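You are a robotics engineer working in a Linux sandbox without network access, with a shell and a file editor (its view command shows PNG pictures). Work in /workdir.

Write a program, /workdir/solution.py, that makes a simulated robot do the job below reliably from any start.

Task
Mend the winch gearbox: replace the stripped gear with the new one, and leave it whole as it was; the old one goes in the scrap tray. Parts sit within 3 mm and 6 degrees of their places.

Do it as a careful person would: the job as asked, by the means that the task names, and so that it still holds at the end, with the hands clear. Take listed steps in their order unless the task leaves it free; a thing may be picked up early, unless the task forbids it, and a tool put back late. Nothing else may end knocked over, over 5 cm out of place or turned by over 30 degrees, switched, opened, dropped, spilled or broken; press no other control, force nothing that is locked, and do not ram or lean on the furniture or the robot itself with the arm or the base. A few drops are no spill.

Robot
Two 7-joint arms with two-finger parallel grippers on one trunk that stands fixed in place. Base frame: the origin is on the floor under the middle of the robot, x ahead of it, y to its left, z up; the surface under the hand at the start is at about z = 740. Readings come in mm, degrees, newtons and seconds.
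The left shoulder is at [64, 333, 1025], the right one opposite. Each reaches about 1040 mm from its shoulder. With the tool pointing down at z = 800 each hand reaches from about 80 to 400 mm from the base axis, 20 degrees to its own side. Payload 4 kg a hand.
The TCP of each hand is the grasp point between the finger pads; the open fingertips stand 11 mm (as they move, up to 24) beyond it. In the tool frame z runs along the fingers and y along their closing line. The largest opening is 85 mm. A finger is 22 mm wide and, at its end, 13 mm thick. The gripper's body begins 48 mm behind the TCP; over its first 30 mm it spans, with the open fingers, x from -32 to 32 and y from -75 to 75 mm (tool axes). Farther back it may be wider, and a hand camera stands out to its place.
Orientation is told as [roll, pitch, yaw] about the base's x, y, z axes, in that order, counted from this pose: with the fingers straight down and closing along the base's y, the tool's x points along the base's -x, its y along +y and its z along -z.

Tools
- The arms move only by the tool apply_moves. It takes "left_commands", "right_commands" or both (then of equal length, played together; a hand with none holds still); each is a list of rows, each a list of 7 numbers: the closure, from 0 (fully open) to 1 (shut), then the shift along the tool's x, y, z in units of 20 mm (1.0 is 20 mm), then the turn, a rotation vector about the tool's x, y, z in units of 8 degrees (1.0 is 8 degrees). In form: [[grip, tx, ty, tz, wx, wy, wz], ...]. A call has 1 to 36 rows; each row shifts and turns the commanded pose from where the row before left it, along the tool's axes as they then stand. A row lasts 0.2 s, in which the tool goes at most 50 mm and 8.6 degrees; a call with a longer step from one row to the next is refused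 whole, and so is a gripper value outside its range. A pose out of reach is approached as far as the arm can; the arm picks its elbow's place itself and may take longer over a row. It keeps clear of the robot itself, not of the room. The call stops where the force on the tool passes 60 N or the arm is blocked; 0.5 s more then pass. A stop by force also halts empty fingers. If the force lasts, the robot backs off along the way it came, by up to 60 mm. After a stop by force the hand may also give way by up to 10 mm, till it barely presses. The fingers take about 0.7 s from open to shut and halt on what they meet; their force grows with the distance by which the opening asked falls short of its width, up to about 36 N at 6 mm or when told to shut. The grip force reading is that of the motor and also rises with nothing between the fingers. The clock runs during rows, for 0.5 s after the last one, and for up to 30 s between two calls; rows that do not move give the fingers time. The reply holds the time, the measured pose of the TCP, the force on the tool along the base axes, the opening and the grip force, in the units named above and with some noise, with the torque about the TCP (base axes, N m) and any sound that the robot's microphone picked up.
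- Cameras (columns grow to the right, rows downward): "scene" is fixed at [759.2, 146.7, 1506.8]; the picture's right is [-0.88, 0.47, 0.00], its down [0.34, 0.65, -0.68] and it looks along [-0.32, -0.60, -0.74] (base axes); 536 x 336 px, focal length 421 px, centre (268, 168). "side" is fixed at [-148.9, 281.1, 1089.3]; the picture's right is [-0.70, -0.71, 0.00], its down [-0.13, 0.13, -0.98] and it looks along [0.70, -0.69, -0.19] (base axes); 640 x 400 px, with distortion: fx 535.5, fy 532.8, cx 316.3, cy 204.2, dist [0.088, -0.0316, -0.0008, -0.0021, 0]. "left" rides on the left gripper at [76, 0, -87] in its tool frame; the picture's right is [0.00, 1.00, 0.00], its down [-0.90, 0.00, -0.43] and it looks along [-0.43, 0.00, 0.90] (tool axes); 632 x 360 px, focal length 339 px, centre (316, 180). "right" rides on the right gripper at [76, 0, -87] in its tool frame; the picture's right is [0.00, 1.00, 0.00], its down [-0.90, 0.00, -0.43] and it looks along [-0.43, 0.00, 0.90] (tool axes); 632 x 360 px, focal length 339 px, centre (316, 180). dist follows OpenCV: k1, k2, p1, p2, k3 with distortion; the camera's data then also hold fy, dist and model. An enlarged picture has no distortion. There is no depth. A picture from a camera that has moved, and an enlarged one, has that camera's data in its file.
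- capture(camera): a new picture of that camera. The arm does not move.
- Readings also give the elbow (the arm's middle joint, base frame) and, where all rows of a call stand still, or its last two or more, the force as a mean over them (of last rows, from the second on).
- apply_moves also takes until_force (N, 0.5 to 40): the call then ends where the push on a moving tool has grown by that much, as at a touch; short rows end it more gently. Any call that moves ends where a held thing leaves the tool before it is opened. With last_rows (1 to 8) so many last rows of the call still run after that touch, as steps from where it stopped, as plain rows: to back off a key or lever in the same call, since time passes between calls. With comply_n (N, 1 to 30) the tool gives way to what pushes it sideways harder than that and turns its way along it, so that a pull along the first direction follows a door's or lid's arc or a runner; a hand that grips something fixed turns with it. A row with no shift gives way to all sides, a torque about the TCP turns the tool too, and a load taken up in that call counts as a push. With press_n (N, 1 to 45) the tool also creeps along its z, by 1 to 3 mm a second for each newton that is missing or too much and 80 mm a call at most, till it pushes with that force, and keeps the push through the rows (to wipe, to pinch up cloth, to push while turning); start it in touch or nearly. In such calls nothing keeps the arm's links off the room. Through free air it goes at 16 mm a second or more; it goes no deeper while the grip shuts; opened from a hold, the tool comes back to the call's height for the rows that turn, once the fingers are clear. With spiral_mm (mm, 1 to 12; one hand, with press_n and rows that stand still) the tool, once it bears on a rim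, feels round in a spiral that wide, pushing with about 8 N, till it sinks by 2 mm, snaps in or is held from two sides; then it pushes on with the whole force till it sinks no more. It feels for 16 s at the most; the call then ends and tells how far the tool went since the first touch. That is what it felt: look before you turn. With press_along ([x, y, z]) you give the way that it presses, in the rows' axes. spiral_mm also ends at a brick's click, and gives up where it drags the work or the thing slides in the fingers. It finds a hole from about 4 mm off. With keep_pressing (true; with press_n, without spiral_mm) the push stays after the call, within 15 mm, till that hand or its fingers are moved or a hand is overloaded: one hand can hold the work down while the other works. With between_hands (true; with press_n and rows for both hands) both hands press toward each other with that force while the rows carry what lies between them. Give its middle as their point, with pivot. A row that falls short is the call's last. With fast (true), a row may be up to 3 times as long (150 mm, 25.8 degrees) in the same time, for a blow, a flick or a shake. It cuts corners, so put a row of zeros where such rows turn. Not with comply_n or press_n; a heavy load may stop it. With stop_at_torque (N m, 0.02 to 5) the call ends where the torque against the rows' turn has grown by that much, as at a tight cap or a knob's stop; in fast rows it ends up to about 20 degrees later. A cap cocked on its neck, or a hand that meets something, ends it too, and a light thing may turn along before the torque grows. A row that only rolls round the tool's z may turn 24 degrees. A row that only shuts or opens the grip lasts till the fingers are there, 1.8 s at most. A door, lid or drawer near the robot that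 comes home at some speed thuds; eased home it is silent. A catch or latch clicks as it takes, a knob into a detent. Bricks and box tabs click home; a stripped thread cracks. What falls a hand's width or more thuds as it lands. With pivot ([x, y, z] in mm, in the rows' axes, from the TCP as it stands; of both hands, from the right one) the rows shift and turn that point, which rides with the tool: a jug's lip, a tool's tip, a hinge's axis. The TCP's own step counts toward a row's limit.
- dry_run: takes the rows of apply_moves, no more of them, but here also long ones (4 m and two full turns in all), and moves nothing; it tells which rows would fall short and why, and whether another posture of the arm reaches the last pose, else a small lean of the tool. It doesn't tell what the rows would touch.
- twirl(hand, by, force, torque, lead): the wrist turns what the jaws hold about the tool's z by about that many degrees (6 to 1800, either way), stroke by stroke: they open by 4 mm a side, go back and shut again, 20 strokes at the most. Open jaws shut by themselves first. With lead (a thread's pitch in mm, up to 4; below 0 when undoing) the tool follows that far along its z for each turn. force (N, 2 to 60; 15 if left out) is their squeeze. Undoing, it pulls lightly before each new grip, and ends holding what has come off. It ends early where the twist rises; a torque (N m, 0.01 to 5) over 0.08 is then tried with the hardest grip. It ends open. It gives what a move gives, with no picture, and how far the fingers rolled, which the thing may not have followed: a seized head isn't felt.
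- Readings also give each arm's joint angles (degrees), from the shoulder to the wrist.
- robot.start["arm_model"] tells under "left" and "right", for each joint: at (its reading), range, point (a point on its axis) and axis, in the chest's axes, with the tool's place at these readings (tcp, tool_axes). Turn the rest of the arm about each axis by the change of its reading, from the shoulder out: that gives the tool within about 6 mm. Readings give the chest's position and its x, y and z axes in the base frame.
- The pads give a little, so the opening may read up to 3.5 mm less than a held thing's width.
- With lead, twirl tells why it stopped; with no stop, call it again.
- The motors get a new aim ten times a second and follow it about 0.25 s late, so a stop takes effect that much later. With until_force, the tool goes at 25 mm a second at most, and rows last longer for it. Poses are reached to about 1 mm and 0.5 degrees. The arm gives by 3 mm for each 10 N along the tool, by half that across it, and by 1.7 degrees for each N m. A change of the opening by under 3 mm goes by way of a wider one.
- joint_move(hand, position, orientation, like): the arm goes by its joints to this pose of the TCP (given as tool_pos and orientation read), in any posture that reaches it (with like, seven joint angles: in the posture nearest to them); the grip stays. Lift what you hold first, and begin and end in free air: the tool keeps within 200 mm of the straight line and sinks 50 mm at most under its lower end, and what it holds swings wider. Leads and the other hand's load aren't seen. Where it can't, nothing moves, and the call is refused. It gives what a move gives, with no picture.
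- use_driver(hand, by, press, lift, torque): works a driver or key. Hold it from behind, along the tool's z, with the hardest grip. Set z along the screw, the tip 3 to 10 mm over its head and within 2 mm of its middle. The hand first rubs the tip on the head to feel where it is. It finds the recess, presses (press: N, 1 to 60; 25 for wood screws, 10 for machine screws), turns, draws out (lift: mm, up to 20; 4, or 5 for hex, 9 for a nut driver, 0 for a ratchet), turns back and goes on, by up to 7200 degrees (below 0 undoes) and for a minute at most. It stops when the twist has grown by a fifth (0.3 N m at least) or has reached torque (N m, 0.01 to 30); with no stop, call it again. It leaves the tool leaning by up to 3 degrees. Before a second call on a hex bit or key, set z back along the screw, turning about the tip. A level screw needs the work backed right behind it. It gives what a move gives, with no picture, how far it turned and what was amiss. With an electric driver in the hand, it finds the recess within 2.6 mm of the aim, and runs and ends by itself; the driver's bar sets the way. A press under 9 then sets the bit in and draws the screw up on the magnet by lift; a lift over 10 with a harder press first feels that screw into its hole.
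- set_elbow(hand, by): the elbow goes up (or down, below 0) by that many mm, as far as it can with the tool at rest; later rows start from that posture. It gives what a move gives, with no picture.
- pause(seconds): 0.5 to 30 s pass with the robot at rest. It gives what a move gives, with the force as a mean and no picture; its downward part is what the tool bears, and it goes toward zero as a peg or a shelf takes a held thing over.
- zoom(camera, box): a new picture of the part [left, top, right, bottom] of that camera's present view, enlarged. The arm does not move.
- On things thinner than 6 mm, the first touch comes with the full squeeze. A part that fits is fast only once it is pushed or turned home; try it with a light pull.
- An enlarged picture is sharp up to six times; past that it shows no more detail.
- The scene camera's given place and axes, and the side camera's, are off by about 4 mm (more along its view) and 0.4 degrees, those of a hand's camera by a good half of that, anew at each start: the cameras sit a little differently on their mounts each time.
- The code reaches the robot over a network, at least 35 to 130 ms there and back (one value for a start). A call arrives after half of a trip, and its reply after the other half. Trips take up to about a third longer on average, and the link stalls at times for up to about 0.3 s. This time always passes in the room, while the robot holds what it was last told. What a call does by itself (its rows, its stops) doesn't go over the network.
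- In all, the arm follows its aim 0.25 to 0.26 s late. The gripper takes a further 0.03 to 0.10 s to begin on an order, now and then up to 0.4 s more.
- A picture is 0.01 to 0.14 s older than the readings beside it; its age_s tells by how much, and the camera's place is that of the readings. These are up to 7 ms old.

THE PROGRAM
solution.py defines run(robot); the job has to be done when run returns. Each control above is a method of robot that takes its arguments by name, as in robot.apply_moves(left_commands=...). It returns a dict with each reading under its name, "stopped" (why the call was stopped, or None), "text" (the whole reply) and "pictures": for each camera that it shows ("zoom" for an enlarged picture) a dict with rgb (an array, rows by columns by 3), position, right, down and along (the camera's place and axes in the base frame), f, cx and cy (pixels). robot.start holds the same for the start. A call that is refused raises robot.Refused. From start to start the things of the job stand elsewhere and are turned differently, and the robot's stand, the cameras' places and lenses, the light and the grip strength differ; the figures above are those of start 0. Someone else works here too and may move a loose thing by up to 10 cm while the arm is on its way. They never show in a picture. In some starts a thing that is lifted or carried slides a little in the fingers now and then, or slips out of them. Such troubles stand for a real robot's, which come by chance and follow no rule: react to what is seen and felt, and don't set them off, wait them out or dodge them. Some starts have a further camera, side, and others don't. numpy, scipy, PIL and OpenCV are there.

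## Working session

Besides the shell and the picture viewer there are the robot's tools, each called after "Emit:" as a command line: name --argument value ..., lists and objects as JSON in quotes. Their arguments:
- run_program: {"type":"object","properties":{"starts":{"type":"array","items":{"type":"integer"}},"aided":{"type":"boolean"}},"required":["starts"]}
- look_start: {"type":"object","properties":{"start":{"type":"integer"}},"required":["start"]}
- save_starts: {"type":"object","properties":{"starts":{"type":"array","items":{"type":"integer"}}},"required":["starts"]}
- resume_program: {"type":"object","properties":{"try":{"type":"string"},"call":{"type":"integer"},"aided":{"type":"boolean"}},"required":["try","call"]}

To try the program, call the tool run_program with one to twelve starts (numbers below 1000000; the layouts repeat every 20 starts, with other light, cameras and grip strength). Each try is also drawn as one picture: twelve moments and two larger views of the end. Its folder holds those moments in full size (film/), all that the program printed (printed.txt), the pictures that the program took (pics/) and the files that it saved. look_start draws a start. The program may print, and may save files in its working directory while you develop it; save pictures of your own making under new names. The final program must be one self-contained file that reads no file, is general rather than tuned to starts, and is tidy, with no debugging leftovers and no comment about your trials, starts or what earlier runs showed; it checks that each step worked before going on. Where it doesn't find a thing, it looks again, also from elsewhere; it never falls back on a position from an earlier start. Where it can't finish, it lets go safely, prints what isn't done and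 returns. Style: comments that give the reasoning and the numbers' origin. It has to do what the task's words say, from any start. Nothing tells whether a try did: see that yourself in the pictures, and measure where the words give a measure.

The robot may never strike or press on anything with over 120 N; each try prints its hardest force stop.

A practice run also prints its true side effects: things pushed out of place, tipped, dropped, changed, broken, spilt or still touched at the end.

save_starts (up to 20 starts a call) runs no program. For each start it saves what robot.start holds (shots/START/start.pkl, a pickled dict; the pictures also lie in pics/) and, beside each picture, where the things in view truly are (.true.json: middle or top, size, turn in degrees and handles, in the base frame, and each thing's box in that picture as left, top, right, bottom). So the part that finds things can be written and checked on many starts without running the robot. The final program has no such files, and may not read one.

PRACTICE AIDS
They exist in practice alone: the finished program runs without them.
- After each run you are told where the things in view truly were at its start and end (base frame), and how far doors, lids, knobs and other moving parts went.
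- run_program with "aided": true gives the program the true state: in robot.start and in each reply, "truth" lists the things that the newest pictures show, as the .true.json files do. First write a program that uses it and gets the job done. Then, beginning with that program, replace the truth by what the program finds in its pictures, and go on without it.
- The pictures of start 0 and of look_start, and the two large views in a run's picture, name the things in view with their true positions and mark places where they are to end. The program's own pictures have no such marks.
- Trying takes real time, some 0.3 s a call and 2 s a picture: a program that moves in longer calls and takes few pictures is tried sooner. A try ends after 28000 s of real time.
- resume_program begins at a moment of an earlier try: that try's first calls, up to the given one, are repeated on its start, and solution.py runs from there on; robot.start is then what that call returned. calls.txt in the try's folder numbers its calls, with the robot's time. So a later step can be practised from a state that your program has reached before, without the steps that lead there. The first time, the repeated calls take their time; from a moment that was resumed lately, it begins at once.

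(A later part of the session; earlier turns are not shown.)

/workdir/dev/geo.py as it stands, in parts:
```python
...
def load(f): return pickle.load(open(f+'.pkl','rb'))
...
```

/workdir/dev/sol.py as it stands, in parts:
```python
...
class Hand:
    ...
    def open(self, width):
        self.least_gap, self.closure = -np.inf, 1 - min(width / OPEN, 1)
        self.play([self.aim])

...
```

```bash
cd /workdir; cat dev/p3.py; cat dev/log.py dev/build.sh dev/sm.sh; cat solution.py | tail -60
```

```text
# ---------------------------------------------------------------- the job

TRIES = 6
LOOK_HEIGHT = 100.0                    # of the TCP over a part: there it is in the middle of the picture
CARRY_HEIGHT = 72.0                    # of a carried part over the table: clear of the gears and the cloths
EMPTY_HEIGHT = 100.0                   # of the empty fingers: clear of the cover's handle too
MOTOR = ((30, 0, 0), (32, 56, 0, 36))  # the motor and the drum stand out from the gearbox's side
GEAR = (GEAR_TEETH.tip, GEAR_TEETH.tip, 0.0, HUB_TOP)


class Part:
    """A loose part, where it was seen last, and how it can be gripped: (yaw of the hand on it, width)."""

    def __init__(self, name, outline, blocks, grip_height, grips):
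        self.name, self.outline, self.blocks = name, outline, blocks
        self.grip_height, self.grips = grip_height, grips
        self.corners = np.concatenate([block(size).reshape(-1, 3) for size in blocks])
        self.pose = None

    def holds(self):
        """Poses of the tool on the part: (pose, width, lean). The fingertips end 4 mm over the shoulder."""
        for yaw, width in self.grips:
            for lean in (0, 12, -12, 24, -24):
                yield tool_pose(UP * self.grip_height, yaw, lean).moved(-UP * (19 + 0.1 * abs(lean))), width, lean

    def sits_at(self, seat):
        """Within half of the task's 3 mm and 6 degrees."""
        return np.linalg.norm(self.pose.t - seat.t) < 1.5 and self.pose.tilt < 3


def new_gear_part(name):
    return Part(name, gear_outline, [GEAR], 17.0, [(yaw, 2 * HUB_RADIUS) for yaw in range(0, 360, 15)])


class Job:
    def __init__(self, robot):
        self.robot, self.hand = robot, Hand(robot, "right")
        self.lens = robot.start["pictures"]["right"]
        axes = np.column_stack([self.lens[name] for name in ("right", "down", "along")])
        self.mount = self.hand.pose.inv @ Pose(self.lens["position"], Rotation.from_matrix(axes).as_matrix())
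        self.cover = Part("cover", cover_outline, [COVER, HANDLE], 36.0,
                          [(yaw, 2 * HANDLE[0 if yaw % 180 else 1]) for yaw in (0, 90, 180, 270)])
        self.old_gear, self.new_gear = new_gear_part("stripped gear"), new_gear_part("new gear")
        self.box = self.tray = self.wood = self.gear_seat = None
        self.table, self.wall = TABLE_Z, -np.inf
        self.load = self.hold = None               # the part in the hand, and its pose in the tool's axes

    # ------------------------------------------------------------ getting about

    def clearance(self, tool, gap, but):
        """The room between the hand and the wall, the table and the things on it, save one part."""
        points = tool @ hand_points(gap)
        blocks = [(self.box, (*RIM[:2], 0, RIM[2])), (self.box.moved(MOTOR[0]), MOTOR[1])]
        blocks += [(part.pose, size) for part in (self.cover, self.old_gear, self.new_gear)
                   if part.pose and part is not but for size in part.blocks]
        if self.tray:
            blocks += [(self.tray.moved(turn=UP * yaw).moved(X * TRAY_HALF), (2, TRAY_HALF, 0, TRAY_TOP))
                       for yaw in (0, 90, 180, 270)]
        return min(points[:, 1].min() - self.wall, points[:, 2].min() - self.table,
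                   *(distance_to(points, pose, size) for pose, size in blocks))

    def travel(self, goal):
        """Go up, across and down. Where the hand would sweep near the wall, it turns farther out."""
        points, height = hand_points(OPEN * (1 - self.hand.closure)), EMPTY_HEIGHT
        if self.load:
            points = np.concatenate([hand_points(self.hand.gap), self.hold @ self.load.corners])
            height = CARRY_HEIGHT
        start = self.hand.aim
        across = [start] + way(start, goal)
        room = [(pose @ points)[:, 1].min() - self.wall for pose in across]
        if min(room) < min(room[0], room[-1], 10) - 1:
            out, back = (pose.shifted(Y * max(0, self.wall + 115 - pose.t[1])) for pose in (start, goal))
            across = [start] + way(start, out) + way(out, back) + way(back, goal)
        across = [pose.shifted(UP * max(0, self.table + height - (pose @ points)[:, 2].min())) for pose in across]
        poses = way(start, across[0], 15) + across[:1]
        for before, after in zip(across, across[1:]):
            poses += way(before, after, 30)
        self.hand.follow(poses + across[-1:] + way(across[-1], goal, 15))

    def stand(self, position, yaw=0.0, lean=0.0):
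        """Take the camera to a place, or as near as the wall and the robot's own trunk allow."""
        self.travel(tool_pose(np.maximum(position, [240, self.wall + 85, 0]), yaw, lean))

    def look(self, points=None, margin=0.0):
        """A view from where the hand is: the whole of it, or enlarged to these points and a margin."""
        if points is None:
            picture = self.robot.capture(camera="right")["pictures"]["right"]
        else:
            whole = View(self.lens, self.hand.pose, self.hand.gap, self.mount)
            points, size = np.atleast_2d(points), np.array(whole.clear.shape[::-1])
            pixels, pad = whole.project(points), margin * whole.scale(points[0])
            low = np.clip(pixels.min(0) - pad, 0, size - 60)
            high = np.clip(pixels.max(0) + pad, low + 60, size)
            picture = self.robot.zoom(camera="right", box=[int(edge) for edge in (*low, *high)])["pictures"]["zoom"]
        return View(picture, self.hand.pose, self.hand.gap, self.mount)

    def overviews(self, near=None):
        """Wide views, one after the other: about a point if one is given, then all round the gearbox."""
        places = [] if near is None else [np.array([near[0] - 40, near[1], self.table + 220])]
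        places += [self.box.t + offset for offset in ((-250, 30, 300), (0, -20, 240), (-40, 120, 260), (-220, -40, 200))]
        self.hand.open(OPEN)
        for place in places:
            self.stand(place)
            yield self.look()

    # ------------------------------------------------------------ finding things

    def find_gearbox(self):
        home = self.hand.aim.t
        level = self.table + BIG_AT[2]
        for offset in ((0, 0, 0), (140, 0, 0), (140, 100, 0), (0, 100, 0), (260, 50, 0)):    # not toward the wall
            self.stand(np.minimum(home + offset, [620, np.inf, 1040]))
            view = self.look()
            ahead = upright(view.back_project(view.centre, level))
            for _, ring in find_rings(view, ahead, (230, 330), BIG_TEETH, 3, 0.8):
                box = find_box(self.look(ring.t, 100), ring.t)
                if box and self.measure_gearbox(box):
                    return
        raise Setback("the gearbox was not found")

    def measure_gearbox(self, box):
        """Views turned, leant and shifted part the camera's errors from those of the gearbox's place."""
        middle, views = box @ (UP * RIM[2]), []
        for offset, yaw, lean in (((0, 10, 100), -30, 0), ((0, 10, 125), 45, 0), ((0, 70, 110), 0, 0),
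                                  ((-25, 0, 100), 0, 22), ((0, 0, 110), 0, 0)):
            self.stand(middle + offset, yaw, lean)
            views.append(self.look(box @ rectangle(*RIM)[:, 0], 10))
        support, mount, box = calibrate(views, self.mount, box)
        if support > 0.5:
            self.mount, self.box, self.table = mount, box, box.t[2]
            self.cover.pose, self.old_gear.pose = box.moved(COVER_SEAT), box.moved(GEAR_SEAT)
        return support > 0.5

    def survey(self):
        """Find the wall, the colour of the table and the tray."""
        for view in self.overviews():
            if self.wood is None:
                rgb, seen = view.colours(plane_grid((140, 140), 4) + self.box.t)
                self.wood = np.median(hue(rgb)[seen], 0)
            edge = find_table_edge(view, self.box)
            if edge is not None:
                self.wall = edge
                self.spot_tray(view)
                return
        raise Setback("the table's edge was not found")

    def spot_tray(self, view):
        plane = upright(view.back_project(view.centre, self.table + TRAY_TOP))
        share, tray = find_tray(view, plane, self.wood)
        if share > 0.55:
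            self.tray = tray
        return share > 0.55

    def find_tray(self):
        if not any(self.spot_tray(view) for view in self.overviews(self.tray and self.tray.t)):
            raise Setback("the scrap tray was not found")

    def looks_like(self, gear, view, face):
        """The stripped gear is brass, far less blue than the wood; the new one is white."""
        rgb, seen = view.colours(face @ circle(14, 0, 24)[:, 0])
        return seen.any() and (np.median(hue(rgb)[seen, 1]) > self.wood[1] + 0.25) == (gear is self.old_gear)

    def gear_places(self, gear):
        """Where a gear may be: where it was last, then wherever a wide view shows teeth of its colour."""
        if gear.pose:
            yield gear.pose @ (UP * DISC_TOP)
        for view in self.overviews(gear.pose and gear.pose.t):
            ahead = upright(view.back_project(view.centre, self.table + DISC_TOP))
            for clarity, ring in find_rings(view, ahead, (230, 330), GEAR_TEETH, 4, 0.8):
                if clarity > 0.2 and self.looks_like(gear, view, ring):
                    yield ring.t

    def find_gear(self, gear):
        for place in self.gear_places(gear):
            self.stand(place + UP * LOOK_HEIGHT)
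            view = self.look(place, 45)
            support, pose = best_of(refine([view], gear_outline, ring.moved(-UP * DISC_TOP), [3, 3, 5, 3, 3, 3],
                                           (1.5, 1, 1, 0.7, 0.5))
                                    for _, ring in find_rings(view, upright(place), 20, GEAR_TEETH, 2))
            if support > 0.5 and self.looks_like(gear, view, pose.moved(UP * DISC_TOP)):
                gear.pose = pose
                return
        raise Setback(f"the {gear.name} was not found")

    def find_cover(self):
        middle, views = self.cover.pose @ (UP * COVER[3]), []
        for offset, lean in (((-45, 30, 85), 20), ((0, 0, LOOK_HEIGHT), 0)):
            self.stand(middle + offset, 0, lean)
            views.append(self.look(self.cover.pose @ self.cover.corners, 12))
        support, pose = search(views, cover_outline, [self.cover.pose], np.array([2, 2, 2, 2, 2, 2]))
        if support < 0.55:
            raise Setback("the cover was not found")
        self.cover.pose = pose

    def parking_place(self, part):
        """A bare patch of table for a part, near the gearbox and well out from the wall."""
        step = 2.5
        grid = plane_grid((200, 280), step)
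        points = self.box @ grid
        outside = np.ceil((np.array(part.blocks[0][:2]) + 12) / step).astype(int)
        bare = np.zeros(points.shape[:2], bool)
        for view in self.overviews(self.box.t + Y * 150):
            rgb, seen = view.colours(points)
            tint = cv2.medianBlur(np.abs(hue(rgb) - self.wood).max(-1), 5)
            bare |= seen & ((tint < 0.16) | (rgb[..., 0] > 245)) & (points[..., 1] > self.wall + 30)
            fits = cv2.erode(bare.astype(np.uint8), np.ones(2 * outside + 1), borderValue=0) > 0
            if fits.any():
                places = points[fits]
                wish = self.box.t + [30, 170, 0]
                return Pose(places[np.linalg.norm(places - wish, axis=1).argmin()], self.box.R)
        raise Setback(f"there is no room on the table for the {part.name}")

    # ------------------------------------------------------------ handling things

    def choose_hold(self, part, seat):
        """The plainest hold that is in reach and has room, where the part lies and at its seat."""
        choices = []
        for hold, width, lean in part.holds():
            tools = [pose @ hold for pose in (part.pose, seat) if pose]
            room = min(self.clearance(tool, width + 12, part) for tool in tools)
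            cost = sum(abs(wrist_yaw(tool)) / 10 + (180 - tool.tilt) / 2 for tool in tools) + abs(lean) / 2
            if room > -2:
                choices.append((cost + 20 * max(0, 4 - room), hold, width, tools))
        for _, hold, width, tools in sorted(choices, key=lambda choice: choice[0]):
            if self.hand.reaches(*tools):
                return hold, width
        raise Setback(f"the hand cannot get at the {part.name}")

    def pick(self, part, seat=None):
        hold, width = self.choose_hold(part, seat)
        self.hand.open(width + 12)
        self.travel(part.pose.moved(UP * 45) @ hold)
        view = self.look(part.pose @ part.corners, 5)
        support, pose = refine([view], part.outline, part.pose, [1, 1, 1, 1, 1, 1], (1.5, 1, 0.7))
        if support < 0.45:
            raise Setback(f"the {part.name} has been moved")
        part.pose = pose
        self.hand.move(pose.moved(UP * 22) @ hold, 10)
        if self.hand.feel(pose @ hold, 5) and np.linalg.norm((pose @ hold).t - self.hand.pose.t) > 4:
            raise Setback(f"the fingers met something over the {part.name}")
        self.hand.shut_on(width)
        centred = self.hand.pose.inv @ pose
        centred.t[1] = 0                           # the fingers centre what they grip
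        self.load, self.hold = part, centred
        if self.hand.feel(self.hand.aim.shifted(pose.R @ UP * 22), 20, 4):
            raise Setback(f"the {part.name} is stuck")

    def tool_for(self, pose):
        """The tool's pose that puts the held part at this pose."""
        return pose @ self.hold.inv

    def check_hold(self):
        """The part may have slid down between the pads or turned: see how it is held now."""
        part, pose = self.load, self.hand.pose @ self.hold
        view = self.look(pose @ part.corners, 8)
        sigma = np.array([1.5, 0.4, 2.5, 0.5, 2, 1 if part is self.cover else 6])
        support, pose = search([view], part.outline, [pose], sigma, upright(pose.t, self.hand.pose.yaw).R)
        if support > 0.55:
            self.hold = self.hand.pose.inv @ pose

    def let_go(self):
        """Open a little, so as not to sweep anything, and draw the fingers straight up."""
        if self.load:
            self.load.pose, self.load = self.hand.pose @ self.hold, None
        self.hand.open(self.hand.gap + 12)
        self.hand.move(self.hand.aim.shifted(UP * 30), 10)

    def set_down(self, pose):
        """Lower the held part from just over a pose till it touches, and let go."""
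        self.travel(self.tool_for(pose).shifted(UP * 28))
        self.hand.feel(self.tool_for(pose).shifted(-UP * 8), 4)
        self.let_go()

    def insert(self, seat, entry):
        """Lower the held part to its seat. It meets the shaft or the rim at the height `entry` over that."""
        def height():
            return (self.hand.pose @ self.hold).t[2] - seat.t[2]

        tool = self.tool_for(seat)
        self.hand.move(tool.shifted(UP * (entry + 6)), 10)
        self.hand.feel(tool.shifted(-UP * 3), 5, 2)
        if height() > entry - 4:
            self.hand.press([self.hand.aim] * 3, 8, spiral_mm=3)
        if height() > 1.5:
            start = self.hand.aim @ self.hold
            swing = 1 if self.load is self.cover else 7
            turns = swing * np.sin(np.linspace(0, 2 * np.pi, 25))
            self.hand.press([self.tool_for(start.moved(turn=UP * turn)) for turn in turns], 5)
        self.let_go()

    # ------------------------------------------------------------ the steps
    # Each step looks first. It returns True if it sees its work done, and else does the work once.

    def take_cover_off(self):
        self.find_cover()
        cover = self.cover
        room = distance_to(cover.pose @ lines(block(COVER))[:, 0], self.box, (*RIM[:2], 0, RIM[2]))
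        if cover.pose.tilt < 5 and cover.pose.t[2] < self.table + 6 and room > 5:
            return True
        place = self.parking_place(cover)
        self.pick(cover)
        self.set_down(place)
        return False

    def scrap_old_gear(self):
        gear = self.old_gear
        self.find_gear(gear)
        self.gear_seat = self.gear_seat or upright(self.box @ GEAR_SEAT, gear.pose.yaw)
        if not self.spot_tray(self.look()):
            self.find_tray()
        inside = self.tray.inv @ gear.pose @ (UP * DISC_TOP)
        if np.abs(inside[:2]).max() < TRAY_HALF - 8 and inside[2] < TRAY_TOP + 5:
            return True
        self.pick(gear)
        for _ in range(TRIES):
            tray = self.tray
            place = upright(tray @ (UP * TRAY_FLOOR))
            place.t[1] = np.clip(self.wall + 72, place.t[1], place.t[1] + 15)
            place.R = (tool_pose(place.t) @ self.hold).R
            self.travel(self.tool_for(place).shifted(UP * CARRY_HEIGHT))
            if not self.spot_tray(self.look()):
                raise Setback("the scrap tray has been moved")
            if np.linalg.norm(self.tray.t - tray.t) < 8:
                break
        self.set_down(place)
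        return False

    def fit_new_gear(self):
        gear = self.new_gear
        self.find_gear(gear)
        if gear.sits_at(self.gear_seat):
            return True
        self.pick(gear)

        def meshing():
            """The old gear's teeth showed how the new ones must stand; take the tooth that suits the wrist."""
            pitch = 360 / GEAR_TEETH.count
            turns = round(wrap(-self.tool_for(self.gear_seat).yaw) / pitch)
            return self.gear_seat.moved(turn=UP * turns * pitch)

        self.travel(self.tool_for(meshing()).shifted(UP * 32))
        self.check_hold()
        self.insert(meshing(), SHAFT_TOP - GEAR_SEAT[2])
        return False

    def put_cover_back(self):
        cover, seat = self.cover, self.box.moved(COVER_SEAT)
        self.find_cover()
        if cover.sits_at(seat):
            return True
        self.pick(cover, seat)
        self.travel(self.tool_for(seat).shifted(UP * 34))
        self.check_hold()
        self.insert(seat, BIG_AT[2] - COVER_SEAT[2])
        return False

    def recover(self):
        """After a setback, put down what is still held and rise clear."""
        if self.load and self.hand.gap > self.hand.least_gap:
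            self.hand.feel(self.hand.aim.shifted(-UP * 90), 4)
        self.let_go()

    def do(self, step):
        trouble = "it did not end as it should"
        for _ in range(TRIES):
            try:
                if step():
                    return
            except Setback as setback:
                trouble = setback
                self.recover()
        raise Setback(trouble)


def run(robot):
    job = Job(robot)
    steps = [("taking the cover off", job.take_cover_off), ("scrapping the stripped gear", job.scrap_old_gear),
             ("fitting the new gear", job.fit_new_gear), ("putting the cover back", job.put_cover_back)]
    try:
        left = Hand(robot, "left")
        left.move(left.aim.shifted([0, 260, 30]), 40)          # out of the right arm's way
        job.find_gearbox()
        job.survey()
        while steps:
            job.do(steps[0][1])
            steps.pop(0)
        print("The gearbox is mended.")
    except Setback as setback:
        print(f"Stopped, as {setback}. Not done:", ", ".join(name for name, _ in steps))


# ================= DEV ONLY
import pickle, time, traceback, functools
np.set_printoptions(precision=1, suppress=True, linewidth=200)
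_L = dict(f=None, n=0, truth={}, t=0, depth=0, job=None)
def log(*a):
    if _L['f'] is None: _L['f'] = open('log.txt', 'w')
    print('%6.1f ' % _L['t'] + ' ' * _L['depth'] + ' '.join(str(x) for x in a), file=_L['f'], flush=True)
def _s(v):
    if isinstance(v, Pose): return f'<{v.t} y{v.yaw:.1f} t{min(v.tilt,180-v.tilt) if v.tilt>150 else v.tilt:.1f}>'
    if isinstance(v, Part): return v.name
    if isinstance(v, View): return getattr(v, 'name', 'view')
    if isinstance(v, (tuple, list)): return '(' + ','.join(_s(x) for x in v[:4]) + ')'
    if isinstance(v, (float, np.floating)): return '%.2f' % v
    if callable(v): return getattr(v, '__name__', 'f')
    return str(v)[:60]
def _wrap(owner, name, args=True):
    f = owner[name] if isinstance(owner, dict) else getattr(owner, name, None)
    if f is None: return
    @functools.wraps(f)
    def g(*a, **k):
        shown = a if isinstance(owner, dict) else a[1:]
        if not isinstance(owner, dict): log('>', name, *[_s(x) for x in shown])
        _L['depth'] += 1; t0 = time.process_time()
        try: r = f(*a, **k)
        except Setback as e:
            if not hasattr(e, 'seen'): e.seen = 1; log('SETBACK', e)
            raise
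        finally: _L['depth'] -= 1
        if r is not None or isinstance(owner, dict): log('<', name, _s(shown[0]) if isinstance(owner, dict) else '', _s(r), 'cpu %.1f' % (time.process_time() - t0))
        return r
    if isinstance(owner, dict): owner[name] = g
    else: setattr(owner, name, g)
for _n in ('find_box', 'calibrate', 'find_table_edge', 'find_tray', 'refine', 'search', 'find_handles', 'fit_gear'):
    if _n in globals(): _wrap(globals(), _n)
for _n in [n for n, f in vars(Job).items() if callable(f) and n not in ('__init__', 'clearance', 'travel', 'stand', 'look', 'overviews', 'tool_for', 'looks_like', 'gear_places', 'cover_places', 'do', 'spot_tray', 'obstacles')]:
    _wrap(Job, _n)
_look = Job.look
def _dev_look(self, *a, **k):
    _L['job'] = self
    v = _look(self, *a, **k); _L['n'] += 1; v.name = 'v%02d' % _L['n']
    p = dict(rgb=v.rgb.astype(np.uint8), f=v.f, cx=v.centre[0] + .5, cy=v.centre[1] + .5, tool=(v.tool.t, v.tool.R), gap=self.hand.gap,
             mount=(self.mount.t, self.mount.R), truth=dict(_L['truth']), wood=self.wood, box=self.box and (self.box.t, self.box.R), wall=self.wall)
    pickle.dump(p, open(v.name + '.pkl', 'wb')); log('look', v.name, v.rgb.shape[:2], _s(v.tool))
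    return v
Job.look = _dev_look
class _Spy:
    def __init__(s, r): s.r = r; s.start = r.start; s.Refused = r.Refused; s.note(r.start); s.n = 0
    def note(s, r):
        for t in r.get('truth', None) or []:
            if 'centre' in t:
                o = _L['truth'].get(t['name'])
                if t['name'] in ('new gear', 'scrap tray', 'gearbox cover', 'stripped gear') and (not o or np.linalg.norm(np.subtract(o['centre'], t['centre'])) > 1.5):
                    log('   TRUTH', t['name'], t['centre'], 'yaw', t.get('yaw'), 'tilt', t.get('tilt'))
                _L['truth'][t['name']] = t
    def __getattr__(s, name):
        f = getattr(s.r, name)
        def g(**k):
            r = f(**k); s.n += 1; _L['t'] = r.get('t', _L['t']); s.note(r)
            if name == 'dry_run': log('dry', 'every row is in reach' in r['text'] or r['text'][:150])
            elif 'right_tool_pos' in r and name not in ('capture', 'zoom'):
                o = {a: b for a, b in k.items() if 'commands' not in a and a != 'press_along'}
                j = _L['job']; eg = '' if not j else ' elb %.0f' % (r['right_elbow'][1] - j.wall)
                log('#%d' % s.n, len(k.get('right_commands', [])), o or '', r['right_tool_pos'], r['right_orientation'], 'F', r['right_contact_force'], 'gap', r['right_finger_gap'], eg,
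                    (r['stopped'] or '')[:130], 'REACH ' + str(r['right_joint angles']) + r['text'][max(0,r['text'].find('out of reach')-80):][:400].replace('\n',' ') if 'out of reach' in r['text'] else '', r['text'][-260:].replace('\n', ' ') if 'spiral_mm' in k else '')
            return r
        return g
_run = run
def run(robot):
    try: _run(_Spy(robot))
    except Exception: log(traceback.format_exc()); raise
    log('END')
cd /workdir; cat dev/p1.py dev/p1b.py dev/p2.py dev/p3.py > dev/sol.py
if [ "$1" = final ]; then cp dev/sol.py solution.py; else cat dev/sol.py dev/log.py $1 > solution.py; fi
python -c "import solution" && wc -l dev/sol.py
for d in runs/$1_*; do echo "== $d $(tail -1 $d/printed.txt | cut -c1-150)"; grep -E "SETBACK|Traceback|Error|spiral|press_n|REACH|left the tool|dry [^T]" $d/log.txt | cut -c1-${2:-210} | head -${3:-8}; done
        if cover.sits_at(seat):
            return True
        self.pick(cover, seat)
        self.travel(self.tool_for(seat).shifted(UP * 34))
        self.check_hold()
        self.insert(seat, BIG_AT[2] - COVER_SEAT[2])
        return False

    def recover(self):
        """After a setback, put down what is still held and rise clear."""
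        if self.load and self.hand.gap > self.hand.least_gap:
            self.hand.feel(self.hand.aim.shifted(-UP * 90), 4)
        self.let_go()

    def do(self, step):
        trouble = "it did not end as it should"
        for _ in range(TRIES):
            try:
                if step():
                    return
            except Setback as setback:
                trouble = setback
                self.recover()
        raise Setback(trouble)


def run(robot):
    job = Job(robot)
    steps = [("taking the cover off", job.take_cover_off), ("scrapping the stripped gear", job.scrap_old_gear),
             ("fitting the new gear", job.fit_new_gear), ("putting the cover back", job.put_cover_back)]
    try:
        left = Hand(robot, "left")
        left.move(left.aim.shifted([0, 260, 30]), 40)          # out of the right arm's way
        job.find_gearbox()
        job.survey()
        while steps:
            job.do(steps[0][1])
            steps.pop(0)
        print("The gearbox is mended.")
    except Setback as setback:
        print(f"Stopped, as {setback}. Not done:", ", ".join(name for name, _ in steps))
def run(robot):
    f=open('log.txt','w')
    left = Hand(robot, "left"); left.move(left.aim.shifted([0, 260, 30]), 40)
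    h=Hand(robot,'right'); last={}
    rd=h.read
    def read(r): rd(r); last['r']=r
    h.read=read
    def show(tag):
        r=last['r']; print(tag,r['t'],r['right_tool_pos'],r['right_orientation'],np.round(r['right_joint angles']).astype(int),np.round(r['right_elbow']).astype(int),r['stopped'],file=f,flush=True)
    def go(p,yaw=0,lean=0):
        h.play(way(h.aim,tool_pose(p,yaw,lean))+[tool_pose(p,yaw,lean)]*2); show('go')
    def up():
        r=robot.set_elbow(hand='right',by=300); h.read(r); show('  elbow '+r['text'][-0:0]); return r
    for mode in range(2):
      for p,yaw,lean in [([638,-442,900],0,0),([638,-442,900],-30,0),([638,-442,900],45,0),([638,-442,900],0,0),([420,-412,1000],0,-25),([600,-300,960],0,0),([670,-272,830],0,0),([638,-430,850],0,0),([330,-434,850],0,0),([330,-412,1000],0,-25),([638,-462,980],0,0),([734,-484,860],0,0),([600,-400,880],270,0),([734,-484,860],270,12),([600,-400,880],270,0),([600,-400,880],0,0)]:
        go(p,yaw,lean)
        if mode: r=up()
    print(r['text'],file=f)
    r=robot.joint_move(hand='right',position=[550,-250,1000],orientation=[0,0,0],like=[0,30,0,80,0,70,-150]); h.read(r); show('jm'); print(r['text'],file=f)
```

View /workdir/start0/pics/000_scene.png

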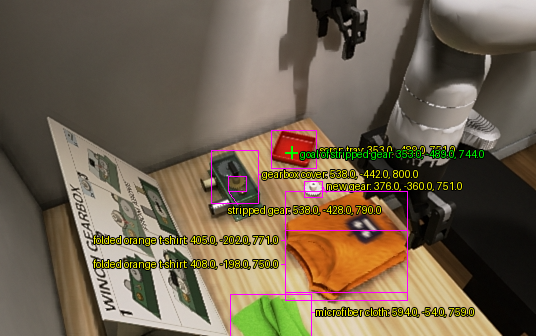

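```bash
cd /workdir; cat dev/ds.py dev/show.py; cat runs/015_start212/log.txt | cut -c1-220 | head -70; python - <<'E'
import pickle,glob,numpy as np
for s in range(20):
    d=pickle.load(open(f'shots/{s}/start.pkl','rb'))
    print(s,d['right_tool_pos'],d['right_joint angles'],d['left_tool_pos'],list(d['pictures']))
E
```

```text
import sys,pickle,glob,os,time
sys.path.insert(0,'/workdir/dev')
from sol import *
NOM=Pose([75.6,0,-87], Rotation.from_matrix(np.column_stack([[0,1,0],[-.9025,0,-.431],[-.431,0,.9025]])).as_matrix())
MOUNTS=pickle.load(open('/workdir/dev/mounts.pkl','rb'))
def loadv(f,cal=True):
    p=pickle.load(open(f+'.pkl','rb')); d=os.path.dirname(f)
    if 'mount' in p: mount=Pose(*p['mount'])
    else:
        m=MOUNTS.get(d,np.zeros(6))*cal; mount=NOM.moved(m[:3],m[3:])
    v=View(p,Pose(*p['tool']),p['gap'],mount); v.truth=p.get('truth'); v.name=f; v.gap=p['gap']; return v
def startv(i):
    s=pickle.load(open(f'/workdir/shots/{i}/start.pkl','rb')); p=s['pictures']['right']
    v=View(p,Pose(s['right_tool_pos'],np.diag([-1.,1,-1])),85,NOM)
    import json
    v.truth={}
    for f in glob.glob(f'/workdir/shots/{i}/pics/*.true.json'):
        for t in json.load(open(f))['things']:
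            if 'centre' in t: v.truth[t['name']]=t
    v.name=f'start{i}'; return v
def T(v,n): return np.array(v.truth[n]['centre'])
def draw(v,pts=(),col=(0,255,0),im=None,sc=1.5,gain=1.4):
    if im is None:
        im=np.clip(255*(v.rgb[:,:,::-1]/255)**(1/gain),0,255).astype(np.uint8).copy()
        im=cv2.resize(im,None,fx=sc,fy=sc,interpolation=cv2.INTER_CUBIC)
        cs,_=cv2.findContours(cv2.resize((~v.clear).astype(np.uint8),None,fx=sc,fy=sc),cv2.RETR_LIST,cv2.CHAIN_APPROX_SIMPLE); cv2.drawContours(im,cs,-1,(255,0,0),1)
        cv2.putText(im,v.name[-30:],(5,14),0,.45,(0,255,255),1)
    if len(pts):
      for u in (v.project(pts)+0.5)*sc-0.5:
        if np.abs(u).max()<5000: cv2.circle(im,tuple((u*16).round().astype(int)),16,col,-1,cv2.LINE_AA,4)
    return im
def drawp(v,outline,pose,**k): return draw(v,pose@outline(pose.inv@v.camera.t)[:,0],**k)
def mont(ims,cols,out='/tmp/m1.png'):
    ims=list(ims)
    while len(ims)%cols: ims.append(ims[0]*0)
    cv2.imwrite(out,np.vstack([np.hstack(ims[i:i+cols]) for i in range(0,len(ims),cols)]))
DIRS=sorted(glob.glob('runs/008*'))+sorted(glob.glob('runs/011*'))
from ds import *
ims=[]
for f in sys.argv[2:]:
    ims.append(draw(loadv(f.replace('.pkl','')),sc=1))
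mont(ims,int(sys.argv[1]))
   0.0    TRUTH new gear [734.0, -514.0, 751.0] yaw -86.0 tilt 0
   0.0    TRUTH gearbox cover [638.0, -442.0, 800.0] yaw -90.0 tilt 0
   0.0    TRUTH stripped gear [638.0, -428.0, 790.0] yaw -90.0 tilt 0
   0.0    TRUTH scrap tray [498.0, -434.0, 751.0] yaw -30.0 tilt 0
   2.5 #1 0  [273.3, -369.7, 1070.7] [0.0, 0.0, 0.0] F [-0.3, 0.3, -0.3] gap 85.5    
   2.5 > find_gearbox
   4.6  #2 8  [273.2, -369.3, 1039.8] [0.0, 0.0, 0.0] F [0.7, 0.5, 0.1] gap 85.5    
   4.6  look v01 (360, 632) <[ 273.2 -369.3 1039.8] y-0.0 t0.0>
   4.6  look v02 (360, 632) <[ 273.2 -369.3 1039.8] y-0.0 t0.0>
   4.6  < find_box v02 None cpu 0.0
   4.6  look v03 (360, 632) <[ 273.2 -369.3 1039.8] y-0.0 t0.0>
   4.6  < find_box v03 None cpu 0.0
   4.6  look v04 (360, 632) <[ 273.2 -369.3 1039.8] y-0.0 t0.0>
   4.6  < find_box v04 None cpu 0.0
   8.8  #7 12  [413.1, -369.5, 1040.1] [0.0, 0.0, 0.0] F [0.5, 0.1, 0.9] gap 85.5  elb inf   
   8.8  look v05 (360, 632) <[ 413.1 -369.5 1040.1] y-0.0 t0.0>
   8.8  look v06 (360, 632) <[ 413.1 -369.5 1040.1] y-0.0 t0.0>
   8.8  < find_box v06 <[ 635.9 -443.4  740. ] y0.0 t0.0> cpu 0.2
   8.8  > measure_gearbox <[ 635.9 -443.4  740. ] y0.0 t0.0>
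  14.1   #10 18  [634.9, -433.3, 885.8] [-0.1, 0.0, -30.1] F [-1.3, 1.1, 0.1] gap 85.5  elb inf   
  14.1   look v07 (360, 632) <[ 634.9 -433.3  885.8] y-30.1 t0.1>
  18.2   #12 17  [636.1, -433.6, 911.7] [0.1, -0.1, 44.8] F [0.5, 0.5, 0.0] gap 85.5  elb inf   
  18.2   look v08 (360, 632) <[ 636.1 -433.6  911.7] y44.8 t0.1>
  21.5   #14 13  [635.0, -372.8, 896.3] [0.0, 0.0, -0.1] F [0.5, -0.1, 0.5] gap 85.5  elb inf   
  21.5   look v09 (360, 632) <[ 635.  -372.8  896.3] y-0.1 t0.0>
  24.2   #16 10  [610.8, -443.1, 886.2] [-0.2, -22.2, 0.2] F [0.2, -0.7, 0.2] gap 85.5  elb inf   
  24.2   look v10 (360, 632) <[ 610.8 -443.1  886.2] y0.2 t22.2>
  26.6   #18 9  [635.6, -443.8, 896.5] [0.1, -0.2, 0.0] F [0.0, -0.6, 0.4] gap 85.5  elb inf   
  26.6   look v11 (360, 632) <[ 635.6 -443.8  896.5] y0.0 t0.2>
  26.6   < calibrate (v07,v08,v09,v10) (0.74,<[ 74.7   1.7 -89.2] y89.9 t25.5>,<[ 638.2 -442.8  739.9] y0.2 t0.0>) cpu 0.7
  26.6  < measure_gearbox  True cpu 1.0
  26.6 > survey
  28.2  #20 1  [635.6, -443.8, 896.4] [0.1, -0.2, 0.0] F [-0.8, 0.8, 0.0] gap 85.5  elb inf   
  32.4  #21 18  [389.1, -413.0, 1040.8] [-0.1, 0.1, 0.0] F [0.2, -1.0, 0.0] gap 85.5  elb inf   
  32.4  look v12 (360, 632) <[ 389.1 -413.  1040.8] y0.0 t0.1>
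  32.4  < find_table_edge v12 -584.79 cpu 0.0
  32.4  < find_tray v12 (0.93,<[ 495.3 -433.7  739.9] y60.0 t0.0>) cpu 0.2
  32.4 > take_cover_off
  32.4  > find_cover
  36.8   #23 17  [593.4, -413.1, 891.1] [0.1, -20.0, 0.1] F [-0.6, 0.4, 0.2] gap 85.5  elb 406   
  36.8   look v13 (360, 632) <[ 593.4 -413.1  891.1] y0.1 t20.0>
  39.3   #25 9  [637.7, -443.1, 906.5] [0.1, -0.1, 0.0] F [-0.3, -0.2, -0.3] gap 85.5  elb 356   
  39.3   look v14 (360, 632) <[ 637.7 -443.1  906.5] y0.0 t0.1>
  39.3    < refine (v13,v14) (0.67,<[ 637.9 -442.7  778.1] y0.1 t0.3>) cpu 0.1
  39.3    < refine (v13,v14) (0.67,<[ 637.9 -442.7  778.1] y0.1 t0.3>) cpu 0.1
  39.3   < search (v13,v14) (0.67,<[ 637.9 -442.7  778.1] y0.1 t0.3>) cpu 1.6
  39.3  > parking_place cover
  41.6   #27 1  [637.7, -443.1, 906.5] [0.1, -0.1, 0.0] F [-0.1, -0.1, -0.4] gap 85.5  elb 356   
  44.9   #28 13  [598.5, -293.2, 960.2] [0.1, -0.1, 0.0] F [0.1, 0.0, -1.6] gap 85.5  elb 446   
  44.9   look v15 (360, 632) <[ 598.5 -293.2  960.2] y0.0 t0.1>
  44.9  < parking_place  <[ 667.5 -272.7  739.9] y0.2 t0.0> cpu 0.1
  44.9  > pick cover
  44.9   > choose_hold cover None
  44.9    dry True
  44.9   < choose_hold  (<[ 0.  0. 55.] y-0.0 t0.0>,35.00) cpu 0.1
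  46.3   #31 1  [598.5, -293.2, 960.2] [0.1, -0.1, 0.0] F [-0.6, -0.2, -0.2] gap 47.2  elb 446   
  49.7   #32 14  [638.4, -443.5, 878.7] [-0.1, 0.2, 0.1] F [-0.1, 0.1, -0.8] gap 47.2  elb 358   
  49.7   look v16 (360, 632) <[ 638.4 -443.5  878.7] y0.1 t0.2>
  49.7   < refine (v16) (0.81,<[ 637.8 -442.9  778.2] y0.2 t0.2>) cpu 0.0
  51.4   #34 5  [638.0, -443.5, 856.2] [-0.1, 0.2, 0.2] F [-0.4, -0.5, 0.1] gap 47.2  elb 359   
  53.6   #35 8 {'until_force': 5} [638.2, -443.1, 833.4] [-0.1, 0.2, 0.1] F [0.1, 0.7, 0.9] gap 47.2  elb 361   
  55.1   #36 1  [638.1, -442.4, 833.4] [0.0, 0.2, 0.2] F [1.4, 3.7, -0.7] gap 36.0  elb 361   
  56.8      TRUTH gearbox cover [638.0, -444.0, 823.0] yaw -90.0 tilt 0
  56.8   #37 6 {'until_force': 20} [638.0, -443.7, 856.2] [0.0, 0.1, 0.2] F [0.5, -0.2, -0.1] gap 36.0  elb 360   
  56.8  > set_down <[ 667.5 -272.7  739.9] y0.2 t0.0>
  60.6      TRUTH gearbox cover [668.0, -273.0, 791.0] yaw -90.0 tilt 0
  60.6   #38 16  [668.1, -273.3, 824.3] [0.2, 0.1, 0.2] F [-0.6, -1.5, -0.5] gap 36.0  elb 450   
  63.6      TRUTH gearbox cover [667.0, -273.0, 762.0] yaw -90.0 tilt 0
  63.6   #39 13 {'until_force': 4} [667.3, -273.3, 795.6] [0.1, 0.1, 0.2] F [0.3, -0.2, -0.1] gap 36.0  elb 456 stopped in row 12 (right hand): the force on the tool changed by as much as was asked; the commanded pose no
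  63.6   > let_go
0 [297.6, -454.8, 1055.7] [-43.8, -4.7, -14.3, 109.1, -1.2, 75.5, -150.2] [453.6, -75.3, 1040.2] ['scene', 'right', 'left', 'side']
1 [280.7, -364.4, 1017.2] [-94.3, -24.8, -55.9, 119.3, -21.0, 76.1, -133.7] [376.3, -4.6, 1105.8] ['scene', 'right', 'left', 'side']
2 [357.4, -503.6, 1021.5] [-4.4, 6.8, 29.6, 104.7, -3.6, 69.4, -144.9] [455.6, -61.2, 1109.1] ['scene', 'right', 'left', 'side']
3 [314.9, -335.2, 1050.0] [-100.4, -29.8, -61.0, 110.6, -25.8, 85.6, -134.8] [375.2, -29.3, 1000.8] ['scene', 'right', 'left', 'side']
4 [494.1, -517.5, 1039.1] [4.7, 26.8, 45.3, 79.7, -18.9, 81.2, -139.7] [374.0, -39.6, 1040.9] ['scene', 'right', 'left', 'side']
5 [290.2, -356.2, 1087.8] [-96.7, -28.3, -51.4, 107.2, -21.9, 91.3, -131.6] [372.9, -49.7, 1011.7] ['scene', 'right', 'left', 'side']
6 [426.5, -459.6, 1100.7] [24.7, 13.9, 57.8, 86.3, -11.7, 86.2, -146.8] [453.9, -73.1, 1058.1] ['scene', 'right', 'left', 'side']
7 [296.9, -455.2, 1093.9] [-53.9, -5.9, -22.4, 102.7, -2.3, 82.8, -148.1] [373.2, -46.0, 1036.7] ['scene', 'right', 'left', 'side']
8 [369.7, -506.4, 1023.2] [-1.7, 8.7, 32.8, 102.7, -5.0, 70.1, -144.1] [454.5, -69.9, 1095.5] ['scene', 'right', 'left', 'side']
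9 [287.2, -359.3, 1011.5] [-93.8, -23.6, -58.5, 119.5, -20.7, 74.3, -136.6] [374.8, -32.7, 1013.7] ['scene', 'right', 'left', 'side']
10 [300.6, -348.0, 1091.4] [-95.9, -27.4, -54.0, 105.5, -21.9, 91.4, -135.3] [541.9, -40.3, 1062.4] ['scene', 'right', 'left', 'side']
11 [324.5, -493.8, 1074.5] [-27.5, 0.2, 4.6, 101.1, 0.0, 78.7, -148.0] [375.9, -13.1, 1022.1] ['scene', 'right', 'left', 'side']
12 [415.3, -499.6, 1024.9] [4.2, 14.5, 38.3, 96.5, -9.4, 72.3, -143.9] [542.9, -20.7, 1068.7] ['scene', 'right', 'left', 'side']
13 [304.2, -344.8, 1106.3] [-95.1, -26.6, -54.1, 102.6, -21.3, 93.6, -137.3] [375.1, -29.6, 1032.3] ['scene', 'right', 'left', 'side']
14 [425.0, -461.0, 1102.6] [23.8, 13.5, 56.8, 86.1, -11.3, 86.4, -147.0] [539.3, -68.0, 1063.8] ['scene', 'right', 'left', 'side']
15 [279.0, -365.1, 1095.8] [-83.3, -22.2, -46.0, 106.9, -15.7, 89.0, -140.2] [453.1, -78.1, 1070.5] ['scene', 'right', 'left', 'side']
16 [294.3, -353.1, 1102.7] [-96.3, -27.8, -51.7, 104.2, -21.6, 93.6, -133.3] [538.5, -73.9, 1023.9] ['scene', 'right', 'left', 'side']
17 [286.9, -359.3, 1048.3] [-95.9, -27.3, -54.1, 113.9, -21.9, 83.4, -132.3] [535.2, -94.5, 1014.6] ['scene', 'right', 'left', 'side']
18 [300.9, -348.0, 1051.4] [-95.6, -26.5, -57.6, 112.0, -22.3, 83.5, -136.3] [541.8, -43.8, 1075.8] ['scene', 'right', 'left', 'side']
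19 [403.5, -450.3, 1000.4] [8.4, 11.2, 33.7, 104.5, -6.7, 66.3, -152.5] [539.0, -68.2, 1066.5] ['scene', 'right', 'left', 'side']
```

```bash
cd /workdir; export OMP_NUM_THREADS=1; for s in 201 202 203 210; do echo == $s; ls runs/014_start$s/*.pkl | wc -l; grep -n -B12 -m1 SETBACK runs/014_start$s/log.txt | cut -c1-190 | tail -9;  grep -A14 -m1 SETBACK runs/014_start$s/log.txt | grep -E "look|TRUTH"| cut -c1-150; done
```

```text
== 201
43
186- 160.2   > choose_hold cover <[ 638.2 -442.3  778. ] y0.2 t0.0>
187- 160.2    dry True
188- 160.2   < choose_hold  (<[ 0.  0. 55.] y-0.0 t0.0>,35.00) cpu 0.2
189- 163.5   #95 1  [704.6, -274.1, 867.3] [-0.2, 0.0, 0.3] F [0.0, 0.3, -0.4] gap 46.8  elb 417   
190- 165.9      TRUTH gearbox cover [735.0, -277.0, 762.0] yaw -89.0 tilt 0
191- 165.9   #96 9  [706.1, -272.0, 839.0] [-0.1, 0.1, 0.7] F [-0.1, 0.6, -0.3] gap 46.8  elb 424   
192- 165.9   look v33 (360, 632) <[ 706.1 -272.   839. ] y0.7 t0.1>
193- 165.9   < refine (v33) (0.03,<[ 705.3 -272.1  739.8] y0.3 t0.3>) cpu 0.0
194: 165.9   SETBACK the cover has been moved
 171.6   look v34 (360, 632) <[ 658.9 -241.   852.2] y0.1 t20.0>
 174.3   look v35 (360, 632) <[ 704.4 -273.6  866.8] y0.1 t0.3>
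== 202
39
180- 155.1   > choose_hold cover <[ 638.  -492.6  778.3] y-0.0 t0.0>
181- 155.1    dry True
182- 155.1   < choose_hold  (<[ 0.  0. 55.] y-0.0 t0.0>,35.00) cpu 0.2
183- 158.1   #91 1  [670.2, -323.8, 868.4] [0.1, 0.1, -0.1] F [0.3, -0.1, 0.1] gap 47.6  elb 406   
184- 160.5      TRUTH gearbox cover [724.0, -312.0, 762.0] yaw -84.0 tilt 0
185- 160.5   #92 9  [669.5, -323.1, 839.8] [0.0, 0.5, -0.1] F [0.1, -1.1, 0.3] gap 47.6  elb 410   
186- 160.5   look v29 (360, 632) <[ 669.5 -323.1  839.8] y-0.1 t0.5>
187- 160.5   < refine (v29) (0.07,<[ 669.4 -322.5  739.8] y-0.3 t0.2>) cpu 0.0
188: 160.5   SETBACK the cover has been moved
 165.8   look v30 (360, 632) <[ 624.1 -294.6  853.4] y0.1 t19.7>
 168.3   look v31 (360, 632) <[ 670.2 -323.6  866.7] y0.2 t0.1>
== 203
26
60-  52.5   #34 5  [639.8, -342.7, 854.7] [-0.3, 0.2, 0.1] F [-0.4, 0.4, 0.9] gap 47.3  elb 320   
61-  54.7   #35 8 {'until_force': 5} [639.1, -342.7, 832.6] [-0.2, 0.2, 0.1] F [-0.2, -0.1, -0.3] gap 47.3  elb 320   
62-  56.2   #36 1  [639.1, -342.3, 833.1] [-0.2, 0.2, 0.1] F [0.3, 0.1, -0.4] gap 36.1  elb 324   
63-  58.0      TRUTH gearbox cover [637.0, -343.0, 820.0] yaw -90.0 tilt 1
64-  58.0   #37 6 {'until_force': 20} [638.3, -342.9, 855.5] [-0.2, 0.0, 0.1] F [1.1, -0.5, -1.4] gap 36.1  elb 323   
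65-  58.0  > set_down <[ 667.9 -172.2  740.1] y0.1 t0.0>
66-  60.9      TRUTH gearbox cover [655.0, -264.0, 794.0] yaw -86.0 tilt 31
67-  60.9   #38 16  [668.2, -177.9, 868.8] [-0.1, 0.0, 0.1] F [-0.3, 0.6, -0.7] gap 0.0  elb 378 stopped in row 12 (right hand): the held thing left the tool; the commanded pose is now the m
68:  60.9   SETBACK the part slipped out of the fingers
  66.1   look v17 (360, 632) <[ 623.4 -147.8  926. ] y0.2 t19.9>
  68.7   look v18 (360, 632) <[ 668.6 -178.4  941. ] y0.0 t0.2>
== 210
31
141- 118.1   #73 5  [347.1, -344.1, 798.9] [-0.2, 0.0, -6.6] F [0.6, -0.3, -0.2] gap 30.3  elb 368   
142- 120.3   #74 8 {'until_force': 5} [347.1, -343.6, 776.6] [-0.3, 0.0, -6.5] F [-0.2, -0.2, 0.6] gap 30.3  elb 372   
143- 121.4   #75 1  [347.0, -343.1, 777.0] [-0.2, 0.0, -6.6] F [-0.3, 0.2, 0.8] gap 17.3  elb 370   
144- 123.2      TRUTH new gear [348.0, -343.0, 773.0] yaw -24.0 tilt 0
145- 123.2   #76 6 {'until_force': 20} [347.3, -343.0, 798.6] [-0.2, 0.0, -6.6] F [0.5, 0.4, 0.1] gap 17.3  elb 370   
146- 127.4     TRUTH new gear [486.0, -315.0, 764.0] yaw -71.0 tilt 37
147- 127.4     TRUTH stripped gear [456.0, -321.0, 755.0] yaw -82.0 tilt 0
148- 127.4  #77 19  [588.4, -327.6, 849.7] [-0.4, -0.1, -3.9] F [-0.1, 0.4, 0.1] gap 0.2  elb 355 stopped in row 19 (right hand): the held thing left the tool; the commanded pose is now the 
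149: 127.4  SETBACK the part slipped out of the fingers
 132.2   look v25 (360, 632) <[ 589.1 -328.6  922.5] y-0.1 t0.3>
 136.6   look v26 (360, 632) <[ 548.6 -326.1  960.6] y-0.1 t0.3>
```

```bash
cd /workdir; export OMP_NUM_THREADS=1; python dev/show.py 3 runs/014_start203/v17.pkl runs/014_start203/v18.pkl runs/014_start202/v30.pkl runs/014_start202/v31.pkl runs/014_start210/v26.pkl runs/014_start210/v27.pkl
```

```text
(no output)
```

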